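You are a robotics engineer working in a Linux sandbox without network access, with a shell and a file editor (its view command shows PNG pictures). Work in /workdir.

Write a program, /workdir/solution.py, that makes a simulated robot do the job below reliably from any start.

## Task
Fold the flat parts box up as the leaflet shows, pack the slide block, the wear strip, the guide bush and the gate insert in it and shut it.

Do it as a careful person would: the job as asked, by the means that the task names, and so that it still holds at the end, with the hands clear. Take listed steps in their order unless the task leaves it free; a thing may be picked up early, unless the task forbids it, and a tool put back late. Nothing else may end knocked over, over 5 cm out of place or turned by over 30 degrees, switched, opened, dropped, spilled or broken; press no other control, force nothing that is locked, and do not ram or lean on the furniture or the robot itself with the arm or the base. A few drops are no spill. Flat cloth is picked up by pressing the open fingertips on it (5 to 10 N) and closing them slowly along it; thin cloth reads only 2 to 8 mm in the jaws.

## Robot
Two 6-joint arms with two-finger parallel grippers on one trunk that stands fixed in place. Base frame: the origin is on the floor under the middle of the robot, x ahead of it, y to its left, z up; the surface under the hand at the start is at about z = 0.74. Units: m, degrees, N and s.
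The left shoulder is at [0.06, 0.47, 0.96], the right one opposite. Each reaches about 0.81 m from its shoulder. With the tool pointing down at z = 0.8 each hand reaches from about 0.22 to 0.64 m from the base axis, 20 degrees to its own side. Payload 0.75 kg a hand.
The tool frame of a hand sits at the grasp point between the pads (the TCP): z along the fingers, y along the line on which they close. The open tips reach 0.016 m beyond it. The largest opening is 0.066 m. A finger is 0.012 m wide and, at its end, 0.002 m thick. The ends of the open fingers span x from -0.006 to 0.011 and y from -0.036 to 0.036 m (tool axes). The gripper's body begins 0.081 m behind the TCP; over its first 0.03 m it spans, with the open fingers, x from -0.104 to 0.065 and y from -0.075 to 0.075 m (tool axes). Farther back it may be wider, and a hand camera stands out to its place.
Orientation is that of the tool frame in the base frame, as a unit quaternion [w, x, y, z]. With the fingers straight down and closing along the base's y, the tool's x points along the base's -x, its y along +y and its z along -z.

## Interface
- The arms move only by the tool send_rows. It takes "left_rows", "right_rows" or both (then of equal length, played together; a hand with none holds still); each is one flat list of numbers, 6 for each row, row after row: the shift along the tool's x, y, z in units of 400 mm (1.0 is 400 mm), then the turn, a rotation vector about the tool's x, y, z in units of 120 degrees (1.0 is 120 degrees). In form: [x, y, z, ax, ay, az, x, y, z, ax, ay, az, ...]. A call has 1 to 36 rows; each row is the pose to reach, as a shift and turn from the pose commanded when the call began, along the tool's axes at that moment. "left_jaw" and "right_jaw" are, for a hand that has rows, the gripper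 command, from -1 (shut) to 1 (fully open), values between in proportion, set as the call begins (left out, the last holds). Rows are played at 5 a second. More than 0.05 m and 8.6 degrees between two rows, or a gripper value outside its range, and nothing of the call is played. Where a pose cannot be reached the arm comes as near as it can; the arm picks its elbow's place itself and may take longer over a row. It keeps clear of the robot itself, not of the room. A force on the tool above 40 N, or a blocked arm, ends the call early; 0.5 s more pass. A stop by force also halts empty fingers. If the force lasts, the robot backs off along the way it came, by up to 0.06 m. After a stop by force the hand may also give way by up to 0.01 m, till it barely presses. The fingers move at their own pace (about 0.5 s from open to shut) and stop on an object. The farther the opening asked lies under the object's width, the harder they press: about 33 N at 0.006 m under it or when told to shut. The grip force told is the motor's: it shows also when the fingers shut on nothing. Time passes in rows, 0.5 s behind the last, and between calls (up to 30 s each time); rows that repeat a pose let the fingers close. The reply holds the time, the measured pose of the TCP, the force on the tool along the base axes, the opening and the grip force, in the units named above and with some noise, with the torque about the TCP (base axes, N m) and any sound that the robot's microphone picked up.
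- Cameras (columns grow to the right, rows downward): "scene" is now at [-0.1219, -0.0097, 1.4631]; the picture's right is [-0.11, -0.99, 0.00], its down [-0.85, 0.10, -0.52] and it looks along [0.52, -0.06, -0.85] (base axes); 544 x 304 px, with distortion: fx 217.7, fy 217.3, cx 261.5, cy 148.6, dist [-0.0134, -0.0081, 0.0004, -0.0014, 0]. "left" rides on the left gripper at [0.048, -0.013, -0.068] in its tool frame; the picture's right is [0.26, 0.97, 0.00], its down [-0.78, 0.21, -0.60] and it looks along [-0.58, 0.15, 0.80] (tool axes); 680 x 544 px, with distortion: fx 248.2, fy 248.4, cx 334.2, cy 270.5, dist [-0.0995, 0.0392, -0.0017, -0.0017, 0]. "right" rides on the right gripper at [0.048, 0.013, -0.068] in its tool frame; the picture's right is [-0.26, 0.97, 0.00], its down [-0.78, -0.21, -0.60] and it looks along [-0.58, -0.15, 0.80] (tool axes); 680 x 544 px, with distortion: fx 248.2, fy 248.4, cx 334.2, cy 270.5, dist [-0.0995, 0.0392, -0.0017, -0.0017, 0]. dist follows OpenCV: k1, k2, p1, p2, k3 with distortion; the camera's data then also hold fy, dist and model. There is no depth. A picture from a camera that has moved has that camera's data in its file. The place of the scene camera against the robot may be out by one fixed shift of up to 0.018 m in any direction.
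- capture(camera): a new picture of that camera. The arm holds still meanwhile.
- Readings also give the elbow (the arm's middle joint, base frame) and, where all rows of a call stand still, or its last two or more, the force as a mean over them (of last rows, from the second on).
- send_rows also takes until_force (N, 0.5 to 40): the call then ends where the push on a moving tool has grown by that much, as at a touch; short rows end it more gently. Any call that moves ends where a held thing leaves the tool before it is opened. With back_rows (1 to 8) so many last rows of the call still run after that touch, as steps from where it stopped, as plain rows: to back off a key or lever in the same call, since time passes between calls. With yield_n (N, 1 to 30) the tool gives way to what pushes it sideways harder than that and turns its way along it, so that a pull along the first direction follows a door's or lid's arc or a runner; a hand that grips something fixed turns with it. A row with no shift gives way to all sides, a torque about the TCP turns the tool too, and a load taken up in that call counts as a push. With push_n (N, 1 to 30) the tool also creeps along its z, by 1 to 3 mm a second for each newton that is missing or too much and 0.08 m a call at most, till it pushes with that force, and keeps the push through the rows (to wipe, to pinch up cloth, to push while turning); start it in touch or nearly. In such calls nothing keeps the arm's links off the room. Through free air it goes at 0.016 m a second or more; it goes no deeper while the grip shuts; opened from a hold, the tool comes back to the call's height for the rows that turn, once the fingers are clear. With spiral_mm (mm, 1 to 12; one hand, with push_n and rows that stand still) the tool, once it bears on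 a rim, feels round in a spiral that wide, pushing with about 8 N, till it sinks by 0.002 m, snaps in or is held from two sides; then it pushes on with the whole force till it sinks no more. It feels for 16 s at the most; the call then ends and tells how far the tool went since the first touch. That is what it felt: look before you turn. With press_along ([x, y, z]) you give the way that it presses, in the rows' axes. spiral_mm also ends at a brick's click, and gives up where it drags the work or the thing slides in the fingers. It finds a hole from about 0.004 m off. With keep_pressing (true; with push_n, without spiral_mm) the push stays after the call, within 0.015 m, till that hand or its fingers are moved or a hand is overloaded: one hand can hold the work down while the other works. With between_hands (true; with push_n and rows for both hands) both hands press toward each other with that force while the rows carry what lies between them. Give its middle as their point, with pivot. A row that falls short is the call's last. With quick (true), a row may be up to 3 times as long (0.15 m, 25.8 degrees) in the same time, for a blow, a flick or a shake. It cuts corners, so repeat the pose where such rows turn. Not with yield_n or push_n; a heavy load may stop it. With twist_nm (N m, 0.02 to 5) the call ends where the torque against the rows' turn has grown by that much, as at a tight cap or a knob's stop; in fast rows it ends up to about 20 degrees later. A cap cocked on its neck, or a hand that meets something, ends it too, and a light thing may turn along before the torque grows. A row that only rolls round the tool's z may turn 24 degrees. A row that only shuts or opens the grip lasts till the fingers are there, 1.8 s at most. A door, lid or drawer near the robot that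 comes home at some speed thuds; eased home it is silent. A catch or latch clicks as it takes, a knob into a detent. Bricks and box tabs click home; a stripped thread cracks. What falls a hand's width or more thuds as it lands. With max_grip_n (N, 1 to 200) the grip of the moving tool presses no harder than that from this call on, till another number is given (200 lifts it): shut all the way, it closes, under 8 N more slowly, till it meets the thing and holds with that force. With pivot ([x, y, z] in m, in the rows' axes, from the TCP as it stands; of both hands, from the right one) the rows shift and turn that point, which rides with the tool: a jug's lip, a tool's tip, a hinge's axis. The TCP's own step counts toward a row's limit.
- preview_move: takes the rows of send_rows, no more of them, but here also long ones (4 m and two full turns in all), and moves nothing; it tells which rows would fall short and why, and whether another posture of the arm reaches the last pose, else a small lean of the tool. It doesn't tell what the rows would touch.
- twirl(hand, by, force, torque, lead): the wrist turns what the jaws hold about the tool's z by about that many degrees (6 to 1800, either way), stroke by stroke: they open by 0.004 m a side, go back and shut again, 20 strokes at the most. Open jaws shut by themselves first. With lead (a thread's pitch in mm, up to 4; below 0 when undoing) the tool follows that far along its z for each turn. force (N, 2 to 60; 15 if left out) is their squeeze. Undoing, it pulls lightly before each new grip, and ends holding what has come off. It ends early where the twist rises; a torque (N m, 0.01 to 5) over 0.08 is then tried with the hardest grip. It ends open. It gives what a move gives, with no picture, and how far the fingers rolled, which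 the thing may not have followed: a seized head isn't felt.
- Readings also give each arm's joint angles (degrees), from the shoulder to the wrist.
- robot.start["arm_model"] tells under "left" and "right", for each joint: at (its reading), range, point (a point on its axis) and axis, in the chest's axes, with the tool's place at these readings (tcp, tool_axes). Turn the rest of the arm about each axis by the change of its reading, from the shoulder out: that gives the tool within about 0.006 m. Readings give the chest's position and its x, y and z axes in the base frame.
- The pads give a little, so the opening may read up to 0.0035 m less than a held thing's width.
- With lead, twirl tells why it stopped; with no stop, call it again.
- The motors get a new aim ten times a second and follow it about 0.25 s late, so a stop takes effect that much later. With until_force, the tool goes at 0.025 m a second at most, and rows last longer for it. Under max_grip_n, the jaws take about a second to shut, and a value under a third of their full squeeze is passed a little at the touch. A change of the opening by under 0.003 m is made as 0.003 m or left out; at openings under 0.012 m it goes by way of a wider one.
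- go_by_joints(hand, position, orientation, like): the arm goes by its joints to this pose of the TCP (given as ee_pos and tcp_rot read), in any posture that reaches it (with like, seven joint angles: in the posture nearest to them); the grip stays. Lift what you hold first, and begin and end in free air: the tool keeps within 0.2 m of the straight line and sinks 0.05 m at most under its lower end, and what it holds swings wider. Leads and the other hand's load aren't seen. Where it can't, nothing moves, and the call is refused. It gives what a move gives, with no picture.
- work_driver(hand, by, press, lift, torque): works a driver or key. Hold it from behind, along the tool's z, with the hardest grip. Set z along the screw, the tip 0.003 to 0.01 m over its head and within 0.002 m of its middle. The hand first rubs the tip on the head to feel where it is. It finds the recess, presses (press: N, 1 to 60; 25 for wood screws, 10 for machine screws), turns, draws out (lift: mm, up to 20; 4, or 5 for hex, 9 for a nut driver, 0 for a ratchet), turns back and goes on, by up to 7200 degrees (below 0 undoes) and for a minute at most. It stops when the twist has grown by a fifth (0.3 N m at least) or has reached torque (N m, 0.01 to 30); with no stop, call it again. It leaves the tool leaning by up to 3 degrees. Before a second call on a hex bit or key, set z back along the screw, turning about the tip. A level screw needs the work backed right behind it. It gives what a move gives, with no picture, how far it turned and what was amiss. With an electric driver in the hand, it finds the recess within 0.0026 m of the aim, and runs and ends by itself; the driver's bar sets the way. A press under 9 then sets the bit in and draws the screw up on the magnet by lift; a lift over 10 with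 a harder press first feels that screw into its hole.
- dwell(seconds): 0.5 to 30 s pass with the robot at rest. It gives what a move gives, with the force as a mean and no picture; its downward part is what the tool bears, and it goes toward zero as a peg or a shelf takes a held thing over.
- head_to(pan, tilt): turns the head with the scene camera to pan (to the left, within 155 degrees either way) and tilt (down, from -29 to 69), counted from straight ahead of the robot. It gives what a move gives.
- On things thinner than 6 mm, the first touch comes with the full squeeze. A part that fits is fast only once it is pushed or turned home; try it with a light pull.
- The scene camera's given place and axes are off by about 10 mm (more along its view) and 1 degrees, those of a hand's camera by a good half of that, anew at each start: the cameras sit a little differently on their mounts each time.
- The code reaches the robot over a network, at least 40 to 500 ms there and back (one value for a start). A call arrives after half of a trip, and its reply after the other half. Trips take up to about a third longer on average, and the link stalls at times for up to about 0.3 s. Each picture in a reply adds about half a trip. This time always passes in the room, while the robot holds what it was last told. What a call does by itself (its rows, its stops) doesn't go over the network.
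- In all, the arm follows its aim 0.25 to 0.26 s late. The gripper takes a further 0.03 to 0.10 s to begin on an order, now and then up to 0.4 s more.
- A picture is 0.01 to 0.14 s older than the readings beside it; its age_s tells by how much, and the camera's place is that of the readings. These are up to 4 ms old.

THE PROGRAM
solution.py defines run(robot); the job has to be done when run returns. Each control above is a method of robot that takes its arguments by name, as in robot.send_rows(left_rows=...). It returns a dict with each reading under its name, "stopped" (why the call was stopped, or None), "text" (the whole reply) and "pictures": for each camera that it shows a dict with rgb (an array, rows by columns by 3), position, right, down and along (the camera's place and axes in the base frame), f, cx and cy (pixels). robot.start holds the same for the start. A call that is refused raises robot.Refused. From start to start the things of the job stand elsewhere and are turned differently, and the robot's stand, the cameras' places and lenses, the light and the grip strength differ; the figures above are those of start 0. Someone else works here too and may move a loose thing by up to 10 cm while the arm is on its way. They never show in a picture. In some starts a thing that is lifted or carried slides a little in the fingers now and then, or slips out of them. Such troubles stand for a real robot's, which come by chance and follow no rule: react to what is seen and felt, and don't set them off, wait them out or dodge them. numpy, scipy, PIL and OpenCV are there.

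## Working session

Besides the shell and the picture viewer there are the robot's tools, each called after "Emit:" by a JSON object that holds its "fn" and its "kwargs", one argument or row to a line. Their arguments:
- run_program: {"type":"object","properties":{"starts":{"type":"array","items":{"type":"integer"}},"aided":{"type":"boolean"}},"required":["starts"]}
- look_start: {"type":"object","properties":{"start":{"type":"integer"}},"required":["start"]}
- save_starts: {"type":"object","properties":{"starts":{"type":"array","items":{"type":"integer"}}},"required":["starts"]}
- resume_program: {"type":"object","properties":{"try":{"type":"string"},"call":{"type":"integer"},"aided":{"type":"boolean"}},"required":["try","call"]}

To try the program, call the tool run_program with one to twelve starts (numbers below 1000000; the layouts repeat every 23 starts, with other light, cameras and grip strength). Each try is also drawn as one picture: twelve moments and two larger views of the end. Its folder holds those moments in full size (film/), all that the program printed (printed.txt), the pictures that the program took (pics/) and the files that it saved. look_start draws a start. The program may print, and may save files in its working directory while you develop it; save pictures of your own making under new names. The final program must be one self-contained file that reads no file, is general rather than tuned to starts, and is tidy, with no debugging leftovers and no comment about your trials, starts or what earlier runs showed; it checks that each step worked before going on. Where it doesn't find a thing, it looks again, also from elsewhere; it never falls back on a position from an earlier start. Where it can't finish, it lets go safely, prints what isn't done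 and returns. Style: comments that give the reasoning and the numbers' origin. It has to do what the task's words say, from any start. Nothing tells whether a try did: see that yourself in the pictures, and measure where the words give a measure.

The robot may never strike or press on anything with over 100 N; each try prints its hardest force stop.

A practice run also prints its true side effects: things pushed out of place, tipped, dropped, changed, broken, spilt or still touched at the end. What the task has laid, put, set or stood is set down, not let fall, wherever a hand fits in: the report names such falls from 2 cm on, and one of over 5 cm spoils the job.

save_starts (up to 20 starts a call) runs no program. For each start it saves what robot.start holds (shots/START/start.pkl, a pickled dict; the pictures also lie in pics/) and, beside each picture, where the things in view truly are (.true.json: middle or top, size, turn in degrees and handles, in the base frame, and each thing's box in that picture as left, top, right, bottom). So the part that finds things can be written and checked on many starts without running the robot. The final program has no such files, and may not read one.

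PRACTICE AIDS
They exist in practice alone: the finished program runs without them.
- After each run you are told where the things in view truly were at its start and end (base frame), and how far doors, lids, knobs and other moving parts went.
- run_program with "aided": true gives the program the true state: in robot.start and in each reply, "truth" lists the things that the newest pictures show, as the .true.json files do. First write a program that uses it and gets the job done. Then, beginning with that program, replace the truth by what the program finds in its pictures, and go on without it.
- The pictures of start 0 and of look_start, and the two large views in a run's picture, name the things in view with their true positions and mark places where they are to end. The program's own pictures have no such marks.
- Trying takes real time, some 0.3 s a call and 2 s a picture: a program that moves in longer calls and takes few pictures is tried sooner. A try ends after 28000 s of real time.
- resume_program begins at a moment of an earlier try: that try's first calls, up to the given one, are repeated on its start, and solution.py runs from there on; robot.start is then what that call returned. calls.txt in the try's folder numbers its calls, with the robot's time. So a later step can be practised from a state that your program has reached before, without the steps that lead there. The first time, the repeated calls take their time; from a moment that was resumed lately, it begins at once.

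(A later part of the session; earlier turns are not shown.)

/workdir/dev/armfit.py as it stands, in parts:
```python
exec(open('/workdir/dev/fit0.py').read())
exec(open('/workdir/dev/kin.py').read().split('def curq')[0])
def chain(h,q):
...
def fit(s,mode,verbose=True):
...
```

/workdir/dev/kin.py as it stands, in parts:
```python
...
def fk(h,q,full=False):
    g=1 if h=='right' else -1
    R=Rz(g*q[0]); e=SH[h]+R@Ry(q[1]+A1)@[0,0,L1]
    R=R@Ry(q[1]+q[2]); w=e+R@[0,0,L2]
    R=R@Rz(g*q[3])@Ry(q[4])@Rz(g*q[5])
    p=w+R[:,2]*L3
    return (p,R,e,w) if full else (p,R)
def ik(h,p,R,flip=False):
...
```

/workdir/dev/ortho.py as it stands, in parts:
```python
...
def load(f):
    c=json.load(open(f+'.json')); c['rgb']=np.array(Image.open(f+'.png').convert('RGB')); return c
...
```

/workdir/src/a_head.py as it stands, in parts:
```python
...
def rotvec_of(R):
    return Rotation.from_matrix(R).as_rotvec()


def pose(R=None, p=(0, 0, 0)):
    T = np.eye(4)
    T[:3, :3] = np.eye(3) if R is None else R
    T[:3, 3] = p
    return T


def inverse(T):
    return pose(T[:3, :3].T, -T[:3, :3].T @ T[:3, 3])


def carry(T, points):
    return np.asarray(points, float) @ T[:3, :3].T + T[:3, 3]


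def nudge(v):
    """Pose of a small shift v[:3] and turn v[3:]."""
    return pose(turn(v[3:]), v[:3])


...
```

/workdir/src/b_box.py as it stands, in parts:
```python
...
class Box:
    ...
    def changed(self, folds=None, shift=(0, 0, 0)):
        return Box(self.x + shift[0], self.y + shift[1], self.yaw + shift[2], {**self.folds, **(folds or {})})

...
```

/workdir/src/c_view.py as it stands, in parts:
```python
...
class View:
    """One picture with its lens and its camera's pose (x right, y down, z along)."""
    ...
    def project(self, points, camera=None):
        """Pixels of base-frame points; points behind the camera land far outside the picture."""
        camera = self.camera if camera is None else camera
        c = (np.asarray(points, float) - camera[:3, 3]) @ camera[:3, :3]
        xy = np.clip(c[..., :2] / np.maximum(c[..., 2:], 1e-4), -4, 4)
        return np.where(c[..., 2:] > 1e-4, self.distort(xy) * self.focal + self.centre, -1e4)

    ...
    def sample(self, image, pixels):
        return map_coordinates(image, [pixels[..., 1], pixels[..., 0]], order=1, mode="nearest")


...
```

View /tmp/a.png

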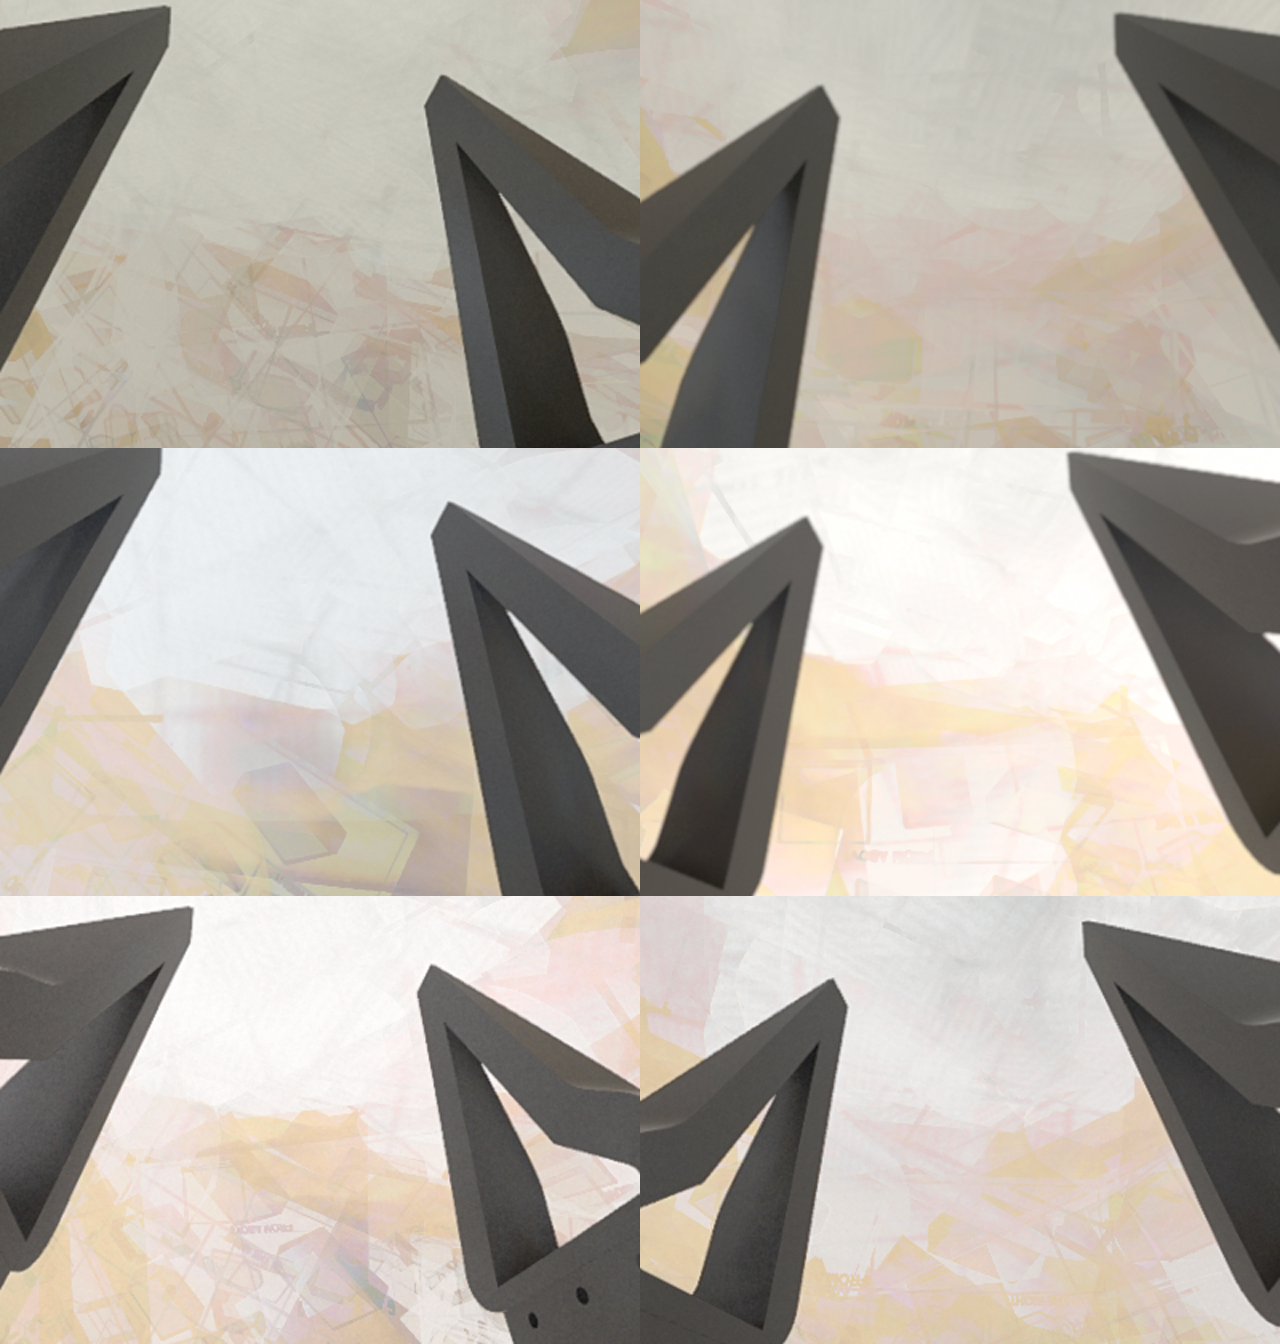

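```bash
cd /workdir; cat > /tmp/t.py <<'E'
exec(open('/workdir/dev/armfit.py').read().split("if __name__")[0])
np.set_printoptions(precision=2)
for s in (0,1,6):
  for h in ('left','right'):
    D=[d for d in pickle.load(open(f'/tmp/cal{s}.pkl','rb')) if d['h']==h]
    e=np.array([d['q']-d['qc'] for d in D])/DEG; sg=np.array([np.clip((d['qc']-d['q0'])/DEG/1.5,-1,1) for d in D]); tau=np.array([chain(h,d['q'])[1] for d in D])
    out=[]
    for j in range(6):
        A=np.column_stack([sg[:,j]]+([tau[:,j]] if j in(1,2,3,4) else [])); c=np.linalg.lstsq(A,e[:,j],rcond=None)[0]
        out.append('%s±%.2f'%(c,np.std(e[:,j]-A@c)))
    print(s,h,*out)
    if s==0: print(np.c_[e,np.array([d['qc']-d['q0'] for d in D])/DEG].round(1))
    d=D[0]; print(' fk err',(chain(h,d['q'])[0][:3,3]-d['pose'][0])/MM, [np.abs(ik(h,*d['pose'])-d['q']).max()/DEG for d in D[:3]])
E
python3 /tmp/t.py; python3 - <<'E'
import pickle
s=pickle.load(open('/workdir/shots/0/start.pkl','rb')); print(s['arm_model']['right']); print([k for k in s])
for k in (1,5,9):
    s=pickle.load(open(f'/workdir/shots/{k}/start.pkl','rb')); print(s['chest position'],s['chest axes'],s['left_ee_pos'],s['right_ee_pos'],s['head pan, tilt'])
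E
```

```text
0 left [-0.08]±0.06 [-0.77  0.09]±0.36 [-0.04 -0.17]±0.52 [-0.12  2.26]±0.29 [0.03 1.51]±0.35 [-0.3]±0.30
[[  -0.1   -0.    -0.2   -0.9    0.6   -0.    23.6   65.8  -52.6   25.8  -56.4   78.1]
 [   0.1    0.1   -0.8   -0.9    0.3    1.3  -20.1    0.3  -12.1   27.7   41.2 -119.7]
 [  -0.1    1.7   -0.9   -0.9    0.3    0.4    4.5  -11.5   36.6   12.2  -17.4   12.3]
 [   0.1    1.6    0.    -0.9   -0.2    0.6   12.8   -1.5  -12.3  -24.8    4.4  -34.2]
 [   0.1    1.3   -0.7   -1.1    0.5    0.9   -6.   -13.    21.2    6.1  -15.5  -19.1]
 [  -0.1   -0.3    0.2   -0.3   -0.1    0.     5.6   27.1  -44.4  -20.3   27.1   24.8]
 [   0.1    1.9   -0.8   -0.5    0.2    0.    -8.7  -15.    19.5    3.7  -11.8   85.9]
 [   0.     0.1   -0.5   -0.5    0.3    0.7    7.    11.5  -19.5   -9.3    9.2  -37.1]
 [  -0.1    0.9   -0.7   -0.2    0.6    0.1    4.6   -1.2   -5.5  -24.5   15.4   -4.5]
 [   0.2    1.7   -0.3   -0.8    0.1    0.5   -3.2   -1.5    9.5   12.3  -10.9  -58.9]
 [  -0.1    1.6   -0.3   -0.4    0.2   -0.2    1.1   -6.4    4.1    2.4   -9.9   87.6]
 [  -0.1    0.8   -1.9   -0.8    1.1    0.2    1.9   14.3  -23.9   13.9   20.3   65.7]]
 fk err [-0.43 -0.62  0.1 ] [np.float64(0.5436422708629738), np.float64(0.24764211090538735), np.float64(0.19428338129200956)]
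0 right [-0.02]±0.12 [-0.78  0.07]±0.19 [-0.32 -0.1 ]±0.24 [-0.14 -0.12]±0.14 [-0.29 -0.5 ]±0.23 [-0.18]±0.13
[[ -0.2  -0.3   0.1  -0.    0.3  -0.1  -2.6  21.2  -8.4   1.1 -12.4 -11.5]
 [ -0.1  -0.5   0.2   0.   -0.3   0.    5.4  21.7 -24.6   3.4  36.7  -7.1]
 [ -0.1   1.4   0.5  -0.1   0.3  -0.4   0.2  -3.1 -13.3   0.2  -9.1  92.6]
 [ -0.1   1.6  -0.8   0.3   0.7   0.   -3.5 -17.4  36.6 -12.8 -21.2 -12.6]
 [ -0.3   0.9  -0.1  -0.3  -0.1  -0.4  11.  -12.2  24.3   1.2 -21.5   3.2]
 [ -0.1  -0.   -0.1  -0.1  -0.    0.1 -23.7  23.8 -47.   32.7  48.3 -82.8]
 [  0.    1.2  -0.7  -0.1   0.4   0.2  23.9 -25.4  38.6 -31.9 -27.  -27.7]
 [  0.1   0.9  -0.6  -0.1   0.6  -0.1  -4.   -1.   10.4  -1.3 -22.2  43.3]
 [  0.1  -0.1  -0.3  -0.    0.4   0.   -4.3  14.7 -28.2   5.8  16.1 -34. ]
 [  0.1   1.1  -0.7   0.1   0.5  -0.5 -11.8 -22.6  30.8  10.8 -11.2 104.4]
 [ -0.1  -0.6   0.1   0.4   0.6  -0.1   6.1  16.5 -10.5 -11.8  -3.3   1.5]
 [ -0.1  -0.2   0.2  -0.2  -0.2  -0.3   0.9  18.1 -28.4  24.3  23.6   0.1]
 [  0.1   0.   -0.3  -0.1  -0.1   0.1 -17.4   6.1  -0.7  24.8   9.  -16.1]
 [  0.    1.7  -0.4   0.3   0.4  -0.5  22.7  -4.5 -15.6 -49.5  -5.1  16.6]
 [  0.1   1.3  -0.6  -0.3   0.3   0.1  -0.6 -15.3  29.6  10.   -6.  -18.7]
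 [ -0.3  -0.2   0.   -0.    0.2   0.   -5.9   4.1  -3.1   1.5 -17.2 -30.2]]
 fk err [-0.07  0.49 -0.16] [np.float64(0.1547555975972065), np.float64(0.235258882618835), np.float64(0.172223447083607)]
1 left [-0.1]±0.05 [-0.7   0.12]±0.43 [-0.13 -0.24]±0.76 [-0.19  1.49]±0.29 [-0.16  3.02]±0.45 [-0.25]±0.23
 fk err [ 0.5   0.27 -0.49] [np.float64(0.12570600242510055), np.float64(0.14479315940358603), np.float64(0.1378381302835141)]
1 right [-0.15]±0.09 [-0.74  0.04]±0.23 [-0.34 -0.02]±0.41 [-0.23 -1.21]±0.21 [-0.22 -0.32]±0.27 [-0.13]±0.16
 fk err [-0.06  0.29 -0.35] [np.float64(0.10406575515893127), np.float64(0.16452691668747166), np.float64(0.08714970712089044)]
6 left [-0.1]±0.09 [-0.92  0.11]±0.26 [-0.26 -0.19]±0.58 [-0.11  1.02]±0.18 [0.03 2.02]±0.39 [-0.07]±0.28
 fk err [ 0.15 -0.45  0.06] [np.float64(0.4629834368269579), np.float64(0.137974873377563), np.float64(0.17075086725580146)]
6 right [-0.1]±0.10 [-0.77  0.07]±0.21 [-0.49 -0.08]±0.22 [-0.2 -0.3]±0.19 [-0.28 -0.65]±0.19 [-0.19]±0.18
 fk err [-0.06  0.31 -0.22] [np.float64(0.09717920102047996), np.float64(0.1936486063715904), np.float64(0.15709632714597266)]
{'at': [41.61, 11.76, 0.0, 89.05, -0.03, 80.07, 41.36], 'range': [[-175.0, 175.0], [-104.0, 70.0], [0.0, 0.0], [2.0, 178.0], [-175.0, 175.0], [-105.0, 126.0], [-175.0, 175.0]], 'point': [[0.06, -0.47, -0.048], [0.06, -0.47, 0.0], [0.06, -0.47, 0.0], [0.1493, -0.3907, 0.2816], [0.2962, -0.2602, 0.2441], [0.3696, -0.195, 0.2253], [0.3684, -0.1961, 0.1206]], 'axis': [[0.0, 0.0, 1.0], [-0.6641, 0.7477, 0.0], [0.0, 0.0, 0.0], [-0.6641, 0.7477, 0.0], [0.7344, 0.6523, -0.1876], [-0.6641, 0.7476, -0.0005], [-0.0111, -0.0106, -0.9999]], 'slides': [False, False, False, False, False, False, False], 'tcp': [0.3675, -0.1971, 0.0256], 'tool_axes': [[-0.9999, -0.0037, 0.0104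], [-0.0038, 0.9999, -0.0105], [-0.0104, -0.0106, -0.9999]]}
['stopped', 'text', 'time', 'left_ee_pos', 'left_tcp_rot', 'left_force', 'left_torque', 'left_width', 'left_grasp_force', 'left_joint angles', 'left_elbow', 'right_ee_pos', 'right_tcp_rot', 'right_force', 'right_torque', 'right_width', 'right_grasp_force', 'right_joint angles', 'right_elbow', 'chest position', 'chest axes', 'head pan, tilt', 'pictures', 'arm_model']
[-0.0001, 0.0001, 0.9597] [[1.0, 0.0004, 0.0], [-0.0004, 1.0, 0.0], [0.0, 0.0, 1.0]] [0.3501, 0.2278, 1.0256] [0.3504, -0.0306, 0.9712] [-10.7, 55.2]
[0.0001, -0.0001, 0.9601] [[1.0, 0.0004, 0.0], [-0.0004, 1.0, 0.0], [0.0, 0.0, 1.0]] [0.2855, 0.0419, 1.0455] [0.3446, -0.2363, 1.0623] [-17.0, 57.4]
[0.0, -0.0001, 0.96] [[1.0, 0.0004, 0.0], [-0.0004, 1.0, 0.0], [0.0, 0.0, 1.0]] [0.2832, 0.0559, 1.0694] [0.3513, -0.2261, 1.0563] [-1.7, 59.3]
```

```bash
cd /workdir; cat > /tmp/t.py <<'E'
exec(open('/workdir/dev/fit0.py').read())
res=.0032
xs=np.arange(.95,.1,-res); ys=np.arange(.42,-.8,-res)
GY,GX=np.meshgrid(ys,xs); P=np.stack([GX,GY,GX*0+.74],-1)
ims=[]
for s in range(23):
    st=pickle.load(open(f'shots/{s}/start.pkl','rb')); v=View(st['pictures']['scene'])
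    u=v.project(P).astype(np.float32); im=cv2.remap(v.rgb,u[...,0],u[...,1],cv2.INTER_LINEAR)
    for x in (.2,.4,.6,.8):
        for y in (.2,0,-.2,-.4,-.6): cv2.circle(im,(int((.42-y)/res),int((.95-x)/res)),1,(255,0,0),-1)
    cv2.putText(im,str(s),(5,20),0,.7,(255,0,0),2); ims.append(im)
ims.append(ims[0]*0)
Image.fromarray(np.vstack([np.hstack(ims[k:k+4]) for k in range(0,24,4)])).save('/tmp/a.png')
E
python3 /tmp/t.py
```

```text
(no output)
```

View /tmp/a.png

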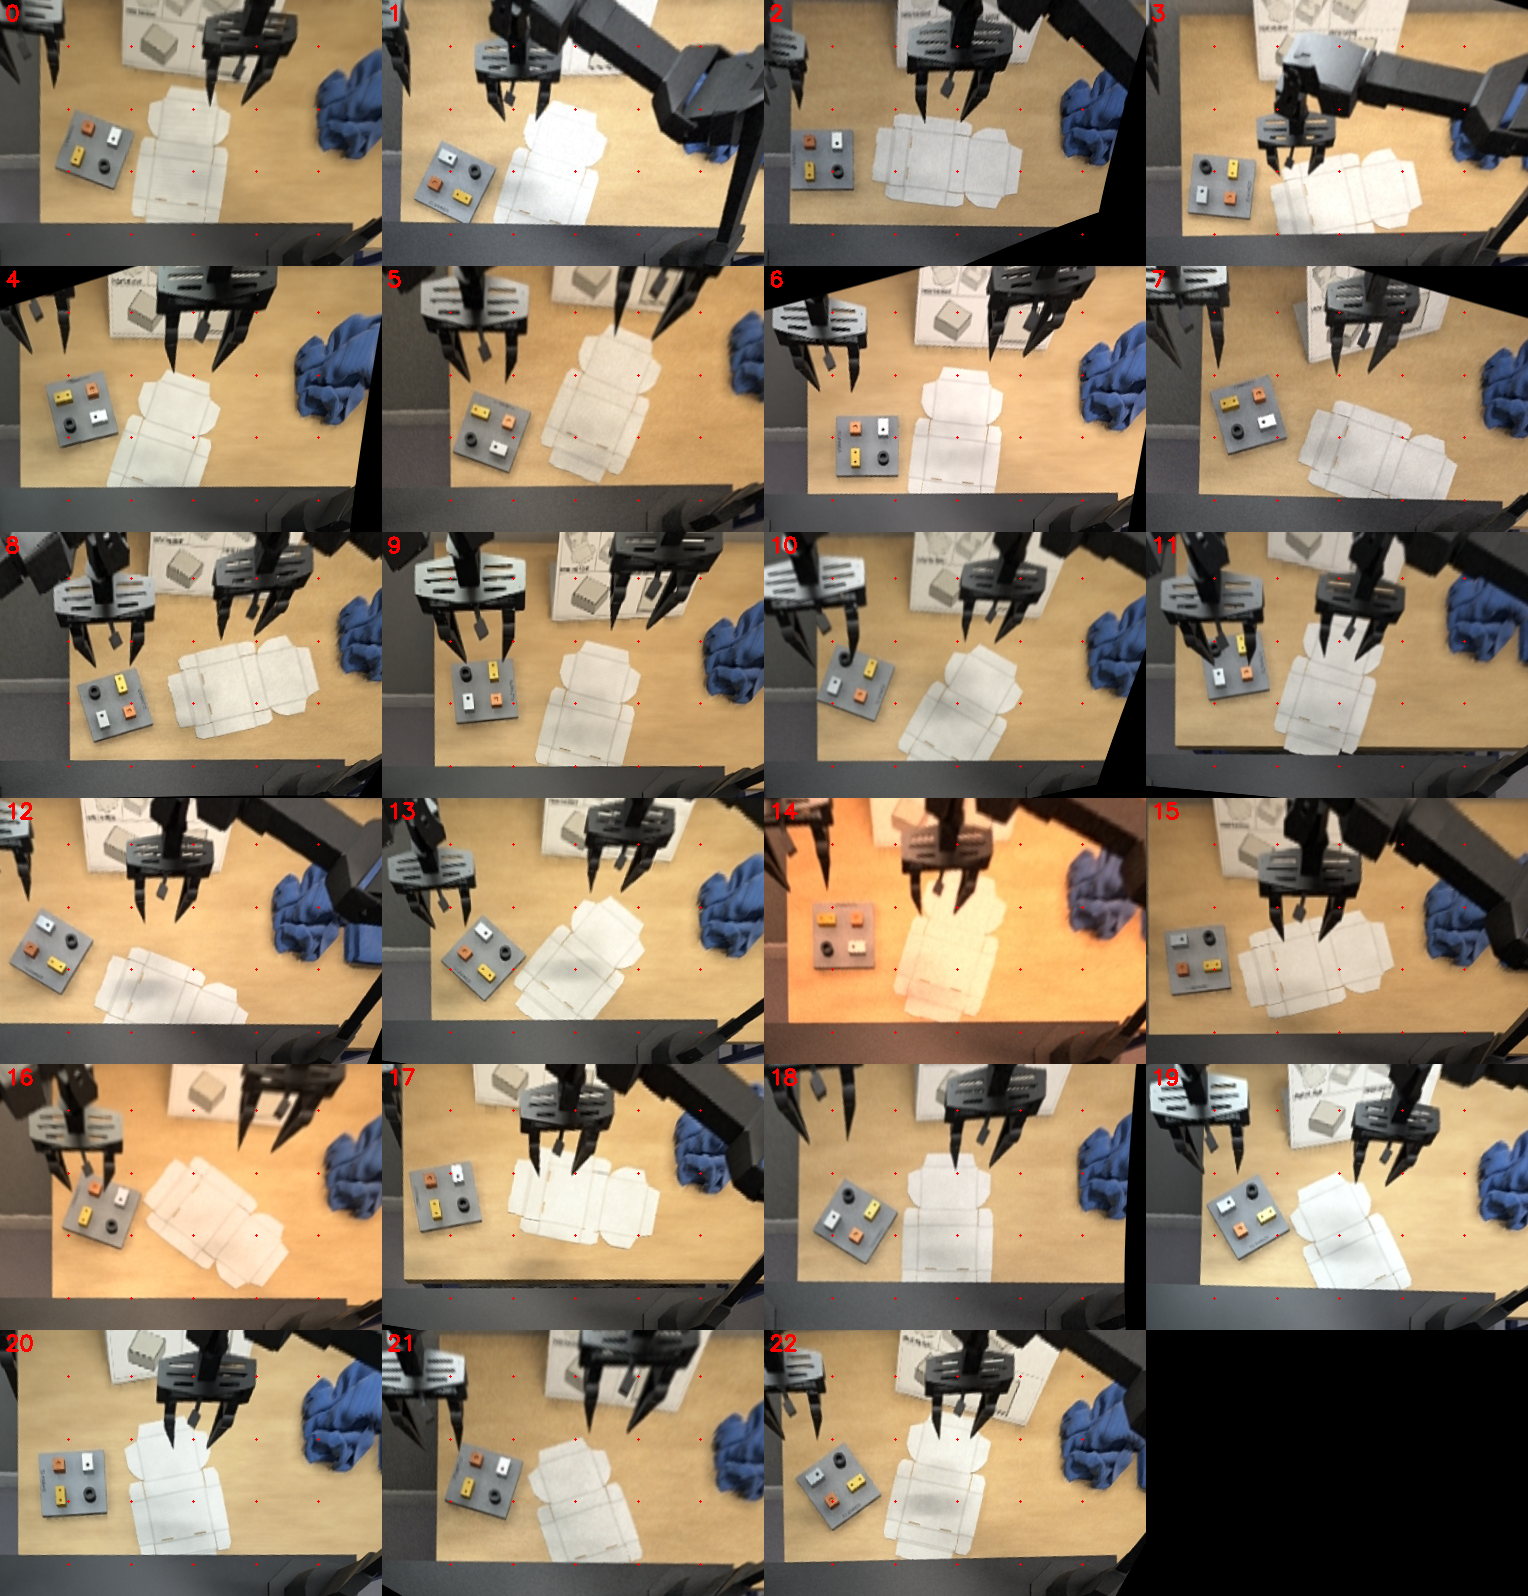

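```bash
cd /workdir
cat > /tmp/t.py <<'E'
exec(open('/workdir/dev/armfit.py').read().split("def fit(")[0])
from scipy.optimize import least_squares as lsq
np.set_printoptions(precision=2)
# nominal mounts
for h in ('left','right'):
    M=[]
    for s in (0,1,6):
        for d in pickle.load(open(f'/tmp/cal{s}.pkl','rb')):
            if d['h']==h: M.append(inverse(pose(d['pose'][1],d['pose'][0]))@d['given'])
    M=np.array(M); print(h,M.mean(0).round(4).tolist(),M[:,:3,3].std(0)/MM)
    NOM=pose(Rotation.from_matrix(M.mean(0)[:3,:3]).as_matrix(),M.mean(0)[:3,3])
    for s in (0,1,6):
        D=[d for d in pickle.load(open(f'/tmp/cal{s}.pkl','rb')) if d['h']==h]
        im=np.percentile(np.array([d['pic']['rgb'] for d in D]).astype(float).mean(3),80,axis=0)
        m=(im<.5*np.percentile(im,80)).astype(np.uint8)
        cs,_=cv2.findContours(m,cv2.RETR_EXTERNAL,cv2.CHAIN_APPROX_NONE); 
        v=View(D[0]['pic'])
        for c in cs:
            if len(c)<300: continue
            p=cv2.approxPolyDP(c,1.2,True)[:,0]
            print(h,s,[tuple(k.tolist()) for k in p if 130<k[0]<550 and k[1]<500])
    for sg in (1,-1): print(v.project([[.009,sg*.033,.016],[-.002,sg*.033,.016],[-.002,sg*.035,.016]],NOM).round(0).tolist())
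E
python3 /tmp/t.py
```

```text
left [[0.2559, -0.7756, -0.5771, 0.0458], [0.9667, 0.2052, 0.1528, -0.0119], [-0.0001, -0.5969, 0.8023, -0.0654], [0.0, 0.0, 0.0, 1.0]] [2.73 0.82 3.42]
left 0 [(415, 247), (405, 267), (422, 361), (439, 478), (443, 490), (420, 248)]
left 0 [(246, 205), (239, 204), (215, 207), (196, 211), (150, 413), (209, 294), (244, 229)]
left 1 [(420, 234), (409, 255), (423, 317), (452, 475), (457, 490), (449, 248)]
left 1 [(240, 189), (219, 189), (208, 191), (131, 281), (141, 401), (198, 290), (239, 216)]
left 6 [(542, 322), (410, 243), (401, 259), (416, 341), (431, 438), (436, 450), (443, 458), (453, 459), (455, 461), (467, 496), (466, 498), (346, 494), (271, 490), (231, 486), (145, 435), (157, 432), (169, 418), (238, 268), (258, 229), (259, 208), (255, 207)]
[[423.0, 242.0], [411.0, 265.0], [415.0, 266.0]]
[[247.0, 199.0], [245.0, 227.0], [239.0, 226.0]]
right [[-0.256, -0.7757, -0.5769, 0.0475], [0.9667, -0.2056, -0.1525, 0.0127], [-0.0003, -0.5967, 0.8025, -0.0673], [0.0, 0.0, 0.0, 1.0]] [0.41 0.43 0.22]
right 0 [(253, 254), (249, 255), (143, 425), (208, 343), (210, 344), (166, 436), (151, 485), (230, 495), (257, 310), (263, 279), (263, 272)]
right 0 [(437, 209), (437, 233), (467, 285), (540, 419), (456, 210)]
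right 1 [(243, 243), (185, 497), (201, 490), (211, 478), (216, 466), (242, 318), (253, 265), (253, 260)]
right 1 [(408, 203), (409, 225), (446, 299), (509, 435), (518, 449), (528, 460), (535, 465), (544, 466)]
right 6 [(260, 252), (257, 252), (211, 490), (223, 485), (230, 478), (237, 462), (254, 352), (269, 270)]
right 6 [(417, 216), (418, 238), (445, 293), (512, 440), (528, 462), (533, 466), (541, 469), (543, 468), (546, 471), (429, 217)]
[[418.0, 202.0], [420.0, 229.0], [425.0, 228.0]]
[[246.0, 244.0], [258.0, 266.0], [254.0, 267.0]]
```

```bash
cd /workdir; cat > /tmp/t.py <<'E'
exec(open('/workdir/dev/armfit.py').read().split("def fit(")[0])
from scipy.optimize import least_squares as lsq
np.set_printoptions(precision=2)
NOM={h:pose(Rotation.from_matrix(np.column_stack([[.256*g,.9667,0],[-.7757,.2055*g,-.5968],[-.577,.1526*g,.8024]])).as_matrix(),[.0475,-.0127*g,-.0673]) for h,g in(('left',1),('right',-1))}
# geometry: tip corners on inner face (xa,z),(xb,z), outer corner, directions
g0=np.array([9,-2,16,33,2,.577,.05,.23,.42])
def edges(g):
    xa,xb,z,y,t,s1,s2,s3,s4=g; E=[]
    for s in (1,-1):
        A=np.array([xa,s*y,z]);B=np.array([xb,s*y,z]);C=np.array([xa,s*(y+t),z])
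        E+=[(A+(B-A)*.2,A+(B-A)*.8),(B+3*np.array([-s1,s*s2,-1]),B+38*np.array([-s1,s*s2,-1])),(C+2*np.array([s3,s*s4,-1]),C+20*np.array([s3,s*s4,-1]))]
    return np.array(E)*MM
DD={};IM={};V={}
for s in (0,1,6):
    D=[d for d in pickle.load(open(f'/tmp/cal{s}.pkl','rb'))]
    for h in NOM:
        A=np.array([d['pic']['rgb'] for d in D if d['h']==h]).astype(float).mean(3)
        IM[s,h]=cv2.GaussianBlur(np.percentile(A,80,axis=0),(0,0),.7); V[s,h]=View([d for d in D if d['h']==h][0]['pic'])
    D=[d for d in D if d['good']>.85]
    for d in D:
        T=d['given']@inverse(NOM[d['h']]); d['moved']=np.linalg.norm(T[:3,3]-d['pose'][0])/MM; d['q']=ik(d['h'],T[:3,3],T[:3,:3])
        d['W']=np.linalg.inv(np.linalg.cholesky(d['C']*4+np.diag([.0003]*3+[.001]*3)**2))
    print(s,np.array([d['moved'] for d in D]).round(1))
    DD[s]=[d for d in D if d['moved']<3]
M0={(0,'left'):[-.2,-1.4,1.4],(0,'right'):[-5,-3.5,6],(1,'left'):[2,2.5,4.4],(1,'right'):[2.3,.7,-4.8],(6,'left'):[.7,1.8,-19],(6,'right'):[-2.9,-2.2,-9]}
keys=list(M0)
x=np.r_[g0,np.concatenate([np.r_[np.zeros(6),np.array(M0[k])*MM,0,0,0] for k in keys]),np.zeros(9)]
ts=np.linspace(0,1,12)[:,None]
def fpts(x,i):
    k=keys[i]; E=edges(x[:9]); P=(E[:,None,0]+(E[:,None,1]-E[:,None,0])*ts)
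    return V[k].project(P,NOM[k[1]]@nudge(x[9+12*i+6:9+12*i+12]))
def res(x,parts=False):
    r=[];EE={}
    for i,k in enumerate(keys):
        p=x[9+12*i:21+12*i]; s,h=k; j=(0,1,6).index(s)
        o,B=DD[s][0]['box']; box=Box(o[0],o[1],np.arctan2(B[1,0],B[0,0])); F=box.changed(shift=x[81+3*j:84+3*j]).frame
        for d in DD[s]:
            if d['h']!=h: continue
            pp,R=fk(h,d['q']+p[:6]); cam=pose(R,pp)@NOM[h]@nudge(p[6:]); seen=F@inverse(box.frame)@d['cam']; M=inverse(seen)@cam
            r.append(d['W']@np.r_[M[:3,3],rotvec_of(M[:3,:3])]); EE.setdefault(k,[]).append(carry(seen@inverse(cam),pp+[0,0,-.05])-pp-[0,0,-.05])
        r.append(p/np.r_[[.04]*6,.005,.005,.01,[.012]*3])
        e=np.sum((fpts(x,i)-TG[i][0])*TG[i][1],-1); r.append(e.ravel()/1.0)
        if parts: print(k,'off',p[:6]/DEG,'cam',p[6:9]/MM,p[9:]/DEG,'finger px',np.abs(e).mean(1),'tip err',np.std(EE[k],0)/MM,len(EE[k]))
    r.append(x[81:]/np.tile([.0004,.0004,.005],3)); r.append((x[:9]-g0)/[3,3,3,1,1,.2,.1,.2,.2])
    return np.concatenate(r)
for reach in (16,10,5,3):
    TG=[]
    for i,k in enumerate(keys):
        u=fpts(x,i); t=u[:,-1]-u[:,0]; n=np.c_[t[:,1],-t[:,0]]/np.linalg.norm(t,axis=1)[:,None]; n=np.repeat(n[:,None],12,1)
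        st=np.arange(-reach,reach+.1,.25); L=V[k].sample(IM[k],u[:,:,None]+st[:,None]*n[:,:,None]); G=np.abs(L[...,4:]-L[...,:-4])
        TG.append((u+st[2:-2][G.argmax(-1)][...,None]*n,n))
    S=lsq(res,x,x_scale=np.r_[[1]*5,[.1]*4,[.003]*81],max_nfev=4); x=S.x; print(x[:9])
res(x,True); print(np.sqrt(np.diag(np.linalg.inv(S.jac.T@S.jac)))[:9],x[81:])
E
time python3 /tmp/t.py
```

```text
0 [0.3 0.3 0.4 0.8 0.7 0.2 0.3 0.7 0.8 0.6 0.7 0.3 0.3 0.4 0.7 0.4 1.3 1.4 1.5 1.5 1.4 1.2 1.4 1.1 1.8 1.4]
1 [0.7 0.5 0.7 0.4 0.9 0.8 0.7 0.3 0.5 0.5 0.9 0.4 0.4 0.4 0.9 0.4 1.3 1.  1.  1.4 1.2 0.8 1.1 1.5 1.  1.1 1.3]
6 [0.5 0.9 0.7 0.6 1.  0.8 0.6 0.9 0.7 0.4 0.6 0.9 0.4 0.5 0.4 8.7 9.  9.1 8.6 9.1 8.9 8.7]
[ 7.71  1.39 17.57 33.45  0.77  0.51  0.09  0.23  0.35]
[ 7.59 -2.95 17.87 33.49  1.12  0.31  0.08  0.23  0.35]
[ 7.56 -2.52 17.81 33.47  1.31  0.33  0.09  0.23  0.36]
[ 7.61 -2.51 17.84 33.48  1.2   0.34  0.09  0.23  0.37]
(0, 'left') off [ 1.14  0.77 -0.92 -4.64  2.23 -0.2 ] cam [ 0.83 -1.16 -0.7 ] [-0.58  0.42 -0.64] finger px [0.45 0.54 0.15 0.23 0.14 0.26] tip err [0.64 0.56 0.59] 10
(0, 'right') off [-0.08  0.36 -0.81  0.34  2.05  0.42] cam [-4.96 -3.54  6.15] [-0.12  0.44  0.6 ] finger px [0.26 0.16 0.23 0.15 0.21 0.23] tip err [0.61 0.75 0.61] 16
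(1, 'left') off [ 0.47  0.46 -0.65  0.04 -1.26 -4.16] cam [0.63 2.94 4.26] [-0.64  0.52  0.21] finger px [0.14 0.19 0.17 0.24 0.16 0.29] tip err [0.7  0.35 0.43] 11
(1, 'right') off [ 1.09  0.29 -0.25 -3.23 -0.63  2.61] cam [ 1.58  0.49 -4.29] [-0.63  0.81  0.29] finger px [0.27 0.29 0.18 0.17 0.35 0.17] tip err [0.62 0.45 0.57] 16Traceback (most recent call last):
  File "/tmp/t.py", line 53, in <module>
    res(x,True); print(np.sqrt(np.diag(np.linalg.inv(S.jac.T@S.jac)))[:9],x[81:])
    ~~~^^^^^^^^
  File "/tmp/t.py", line 43, in res
    if parts: print(k,'off',p[:6]/DEG,'cam',p[6:9]/MM,p[9:]/DEG,'finger px',np.abs(e).mean(1),'tip err',np.std(EE[k],0)/MM,len(EE[k]))
                                                                                                               ~~^^^
KeyError: (6, 'left')

real	0m27.604s
user	0m28.402s
sys	0m0.588s
```

```bash
cd /workdir; cat > /tmp/t3.py <<'E'
exec(open('/workdir/dev/armfit.py').read().split("def fit(")[0])
NOM={h:pose(Rotation.from_matrix(np.column_stack([[.256*g,.9667,0],[-.7757,.2055*g,-.5968],[-.577,.1526*g,.8024]])).as_matrix(),[.0475,-.0127*g,-.0673]) for h,g in(('left',1),('right',-1))}
for s in range(23):
    st=pickle.load(open(f'shots/{s}/start.pkl','rb')); o=[]
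    for h in NOM:
        q=st[h+'_tcp_rot']; T=pose(Rotation.from_quat(list(q[1:])+[q[0]]).as_matrix(),st[h+'_ee_pos'])
        M=inverse(NOM[h])@inverse(T)@View(st['pictures'][h]).camera; o+=[M[:3,3]/MM,rotvec_of(M[:3,:3])/DEG]
    print(s,*o)
E
python3 /tmp/t3.py
sed -i "s/d\['q'\]=ik(d\['h'\],T\[:3,3\],T\[:3,:3\])/d['q']=ik(d['h'],*d['pose'])/; s/DD\[s\]=\[d for d in D if d\['moved'\]<3\]/DD[s]=D/; s/(6,'left'):\[.7,1.8,-19\]/(6,'left'):[.7,1.8,-10]/" /tmp/t.py; python3 /tmp/t.py | tail -9
```

```text
0 [0.8 0.3 0.3] [-0.1 -0.1  0. ] [ 0.3 -0.4 -0.3] [-0.  -0.1 -0. ]
1 [ 0.5 -0.6 -0.7] [ 0.1  0.1 -0. ] [-0.3  0.1 -0.2] [0. 0. 0.]
2 [1.  0.6 0.5] [ 0.   0.1 -0.1] [ 0.2 -0.7 -0.2] [ 0.1  0.  -0. ]
3 [-1.1  0.1  5.2] [ 0.   0.1 -0. ] [-0.   0.4  0.6] [0.  0.1 0. ]
4 [0.7 0.7 0.3] [ 0.  -0.1 -0. ] [ 0.4 -0.5 -0.5] [-0.1 -0.1  0. ]
5 [ 0.6 -1.1 -0.5] [0. 0. 0.] [-0.6 -0.2 -0.3] [ 0.1 -0.1 -0. ]
6 [-0.8  0.5  8.6] [-0.1  0.1  0. ] [0.4 0.5 0.2] [-0.1 -0.  -0. ]
7 [-1.   0.6 -0. ] [-0.   0.1  0. ] [0.2 0.4 0.2] [-0.1 -0.   0. ]
8 [1.2 0.6 0.7] [-0.1 -0.  -0.1] [ 0.3 -0.6 -0.3] [-0.1  0.1  0. ]
9 [-1.4 -0.2 -0.2] [-0.1 -0.  -0.1] [0.  0.4 0.2] [-0.  -0.  -0.1]
10 [-0.9 -0.3 -0.3] [-0.  0. -0.] [-0.6  0.5  0.3] [-0.1  0.1 -0. ]
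11 [-0.2  0.8  0.5] [-0.1  0.  -0.1] [ 0.2 -0.3 -0.1] [-0.1 -0.1 -0. ]
12 [ 1.  -0.  -0.3] [ 0.   0.1 -0. ] [-0.4  0.  -0.1] [ 0. -0.  0.]
13 [0.9 0.3 0.3] [-0.  0.  0.] [-0.1 -0.5 -0.4] [0. 0. 0.]
14 [0.2 0.6 0.6] [0.  0.1 0. ] [ 0.2 -0.1 -0.1] [ 0.  0. -0.]
15 [-0.5 -0.6 -0.7] [-0.  -0.1  0.1] [-0.4  0.1 -0.1] [ 0.  -0.1  0.1]
16 [-0.6 -0.6 -0.5] [-0.1 -0.1 -0.1] [-0.2  0.6  0.2] [-0.1 -0.  -0. ]
17 [0.3 0.8 0.7] [ 0.1  0.1 -0.1] [ 0.6 -0.  -0.1] [ 0.  -0.1 -0.1]
18 [0.9 0.8 0.6] [ 0.  -0.  -0.1] [ 0.1 -0.5 -0. ] [ 0. -0.  0.]
19 [ 1.1 -0.3 -0.8] [-0.   0.1 -0. ] [-0.3 -0.2 -0.2] [-0.  -0.   0.1]
20 [-0.6 -0.5 -0.6] [-0.   0.1  0. ] [-0.4  0.3  0.3] [ 0.1 -0.  -0. ]
21 [-1.2 -0.1 -0. ] [ 0.  -0.   0.1] [0.2 0.4 0.3] [ 0.1 -0.1  0.1]
22 [-0.1 -0.8 -0.5] [0.1 0.1 0.1] [-0.4  0.2  0.2] [0.1 0.  0. ]
[ 8.12 -1.76 16.27 32.99  1.61  0.34  0.09  0.22  0.38]
[ 8.09 -1.78 16.29 33.    1.63  0.34  0.09  0.23  0.37]
(0, 'left') off [ 1.09  0.73 -0.86 -4.62  2.26 -0.15] cam [ 1.12 -0.98 -0.96] [-0.59  0.38 -0.6 ] finger px [0.41 0.42 0.1  0.17 0.13 0.28] tip err [0.62 0.53 0.61] 10
(0, 'right') off [-0.04  0.35 -0.72  0.27  1.98  0.44] cam [-5.13 -3.29  5.79] [-0.08  0.47  0.57] finger px [0.26 0.12 0.2  0.15 0.21 0.11] tip err [0.6  0.74 0.6 ] 16
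(1, 'left') off [ 0.52  0.43 -0.58 -0.01 -1.25 -4.1 ] cam [0.8  3.12 3.95] [-0.66  0.51  0.23] finger px [0.16 0.21 0.08 0.23 0.15 0.28] tip err [0.66 0.29 0.44] 11
(1, 'right') off [ 1.04  0.27 -0.14 -3.25 -0.7   2.67] cam [ 1.31  0.73 -4.56] [-0.6   0.86  0.24] finger px [0.27 0.34 0.17 0.21 0.35 0.18] tip err [0.62 0.45 0.64] 16
(6, 'left') off [ 0.04  0.14 -0.22 -0.62  0.5  -0.67] cam [  0.34   2.93 -13.87] [0.17 0.04 0.26] finger px [0.14 0.21 0.09 0.28 0.27 0.23] tip err [0.46 0.23 0.48] 7
(6, 'right') off [ 1.02  0.02  0.06 -1.55 -0.93 -4.61] cam [-1.96 -2.09 -9.69] [-0.21 -0.15 -0.35] finger px [0.21 0.28 0.21 0.12 0.17 0.11] tip err [0.41 0.68 0.46] 15
[0.37 0.35 0.56 0.21 0.8  0.02 0.01 0.02 0.06] [-0.    0.    0.    0.   -0.   -0.01  0.    0.    0.01]
```

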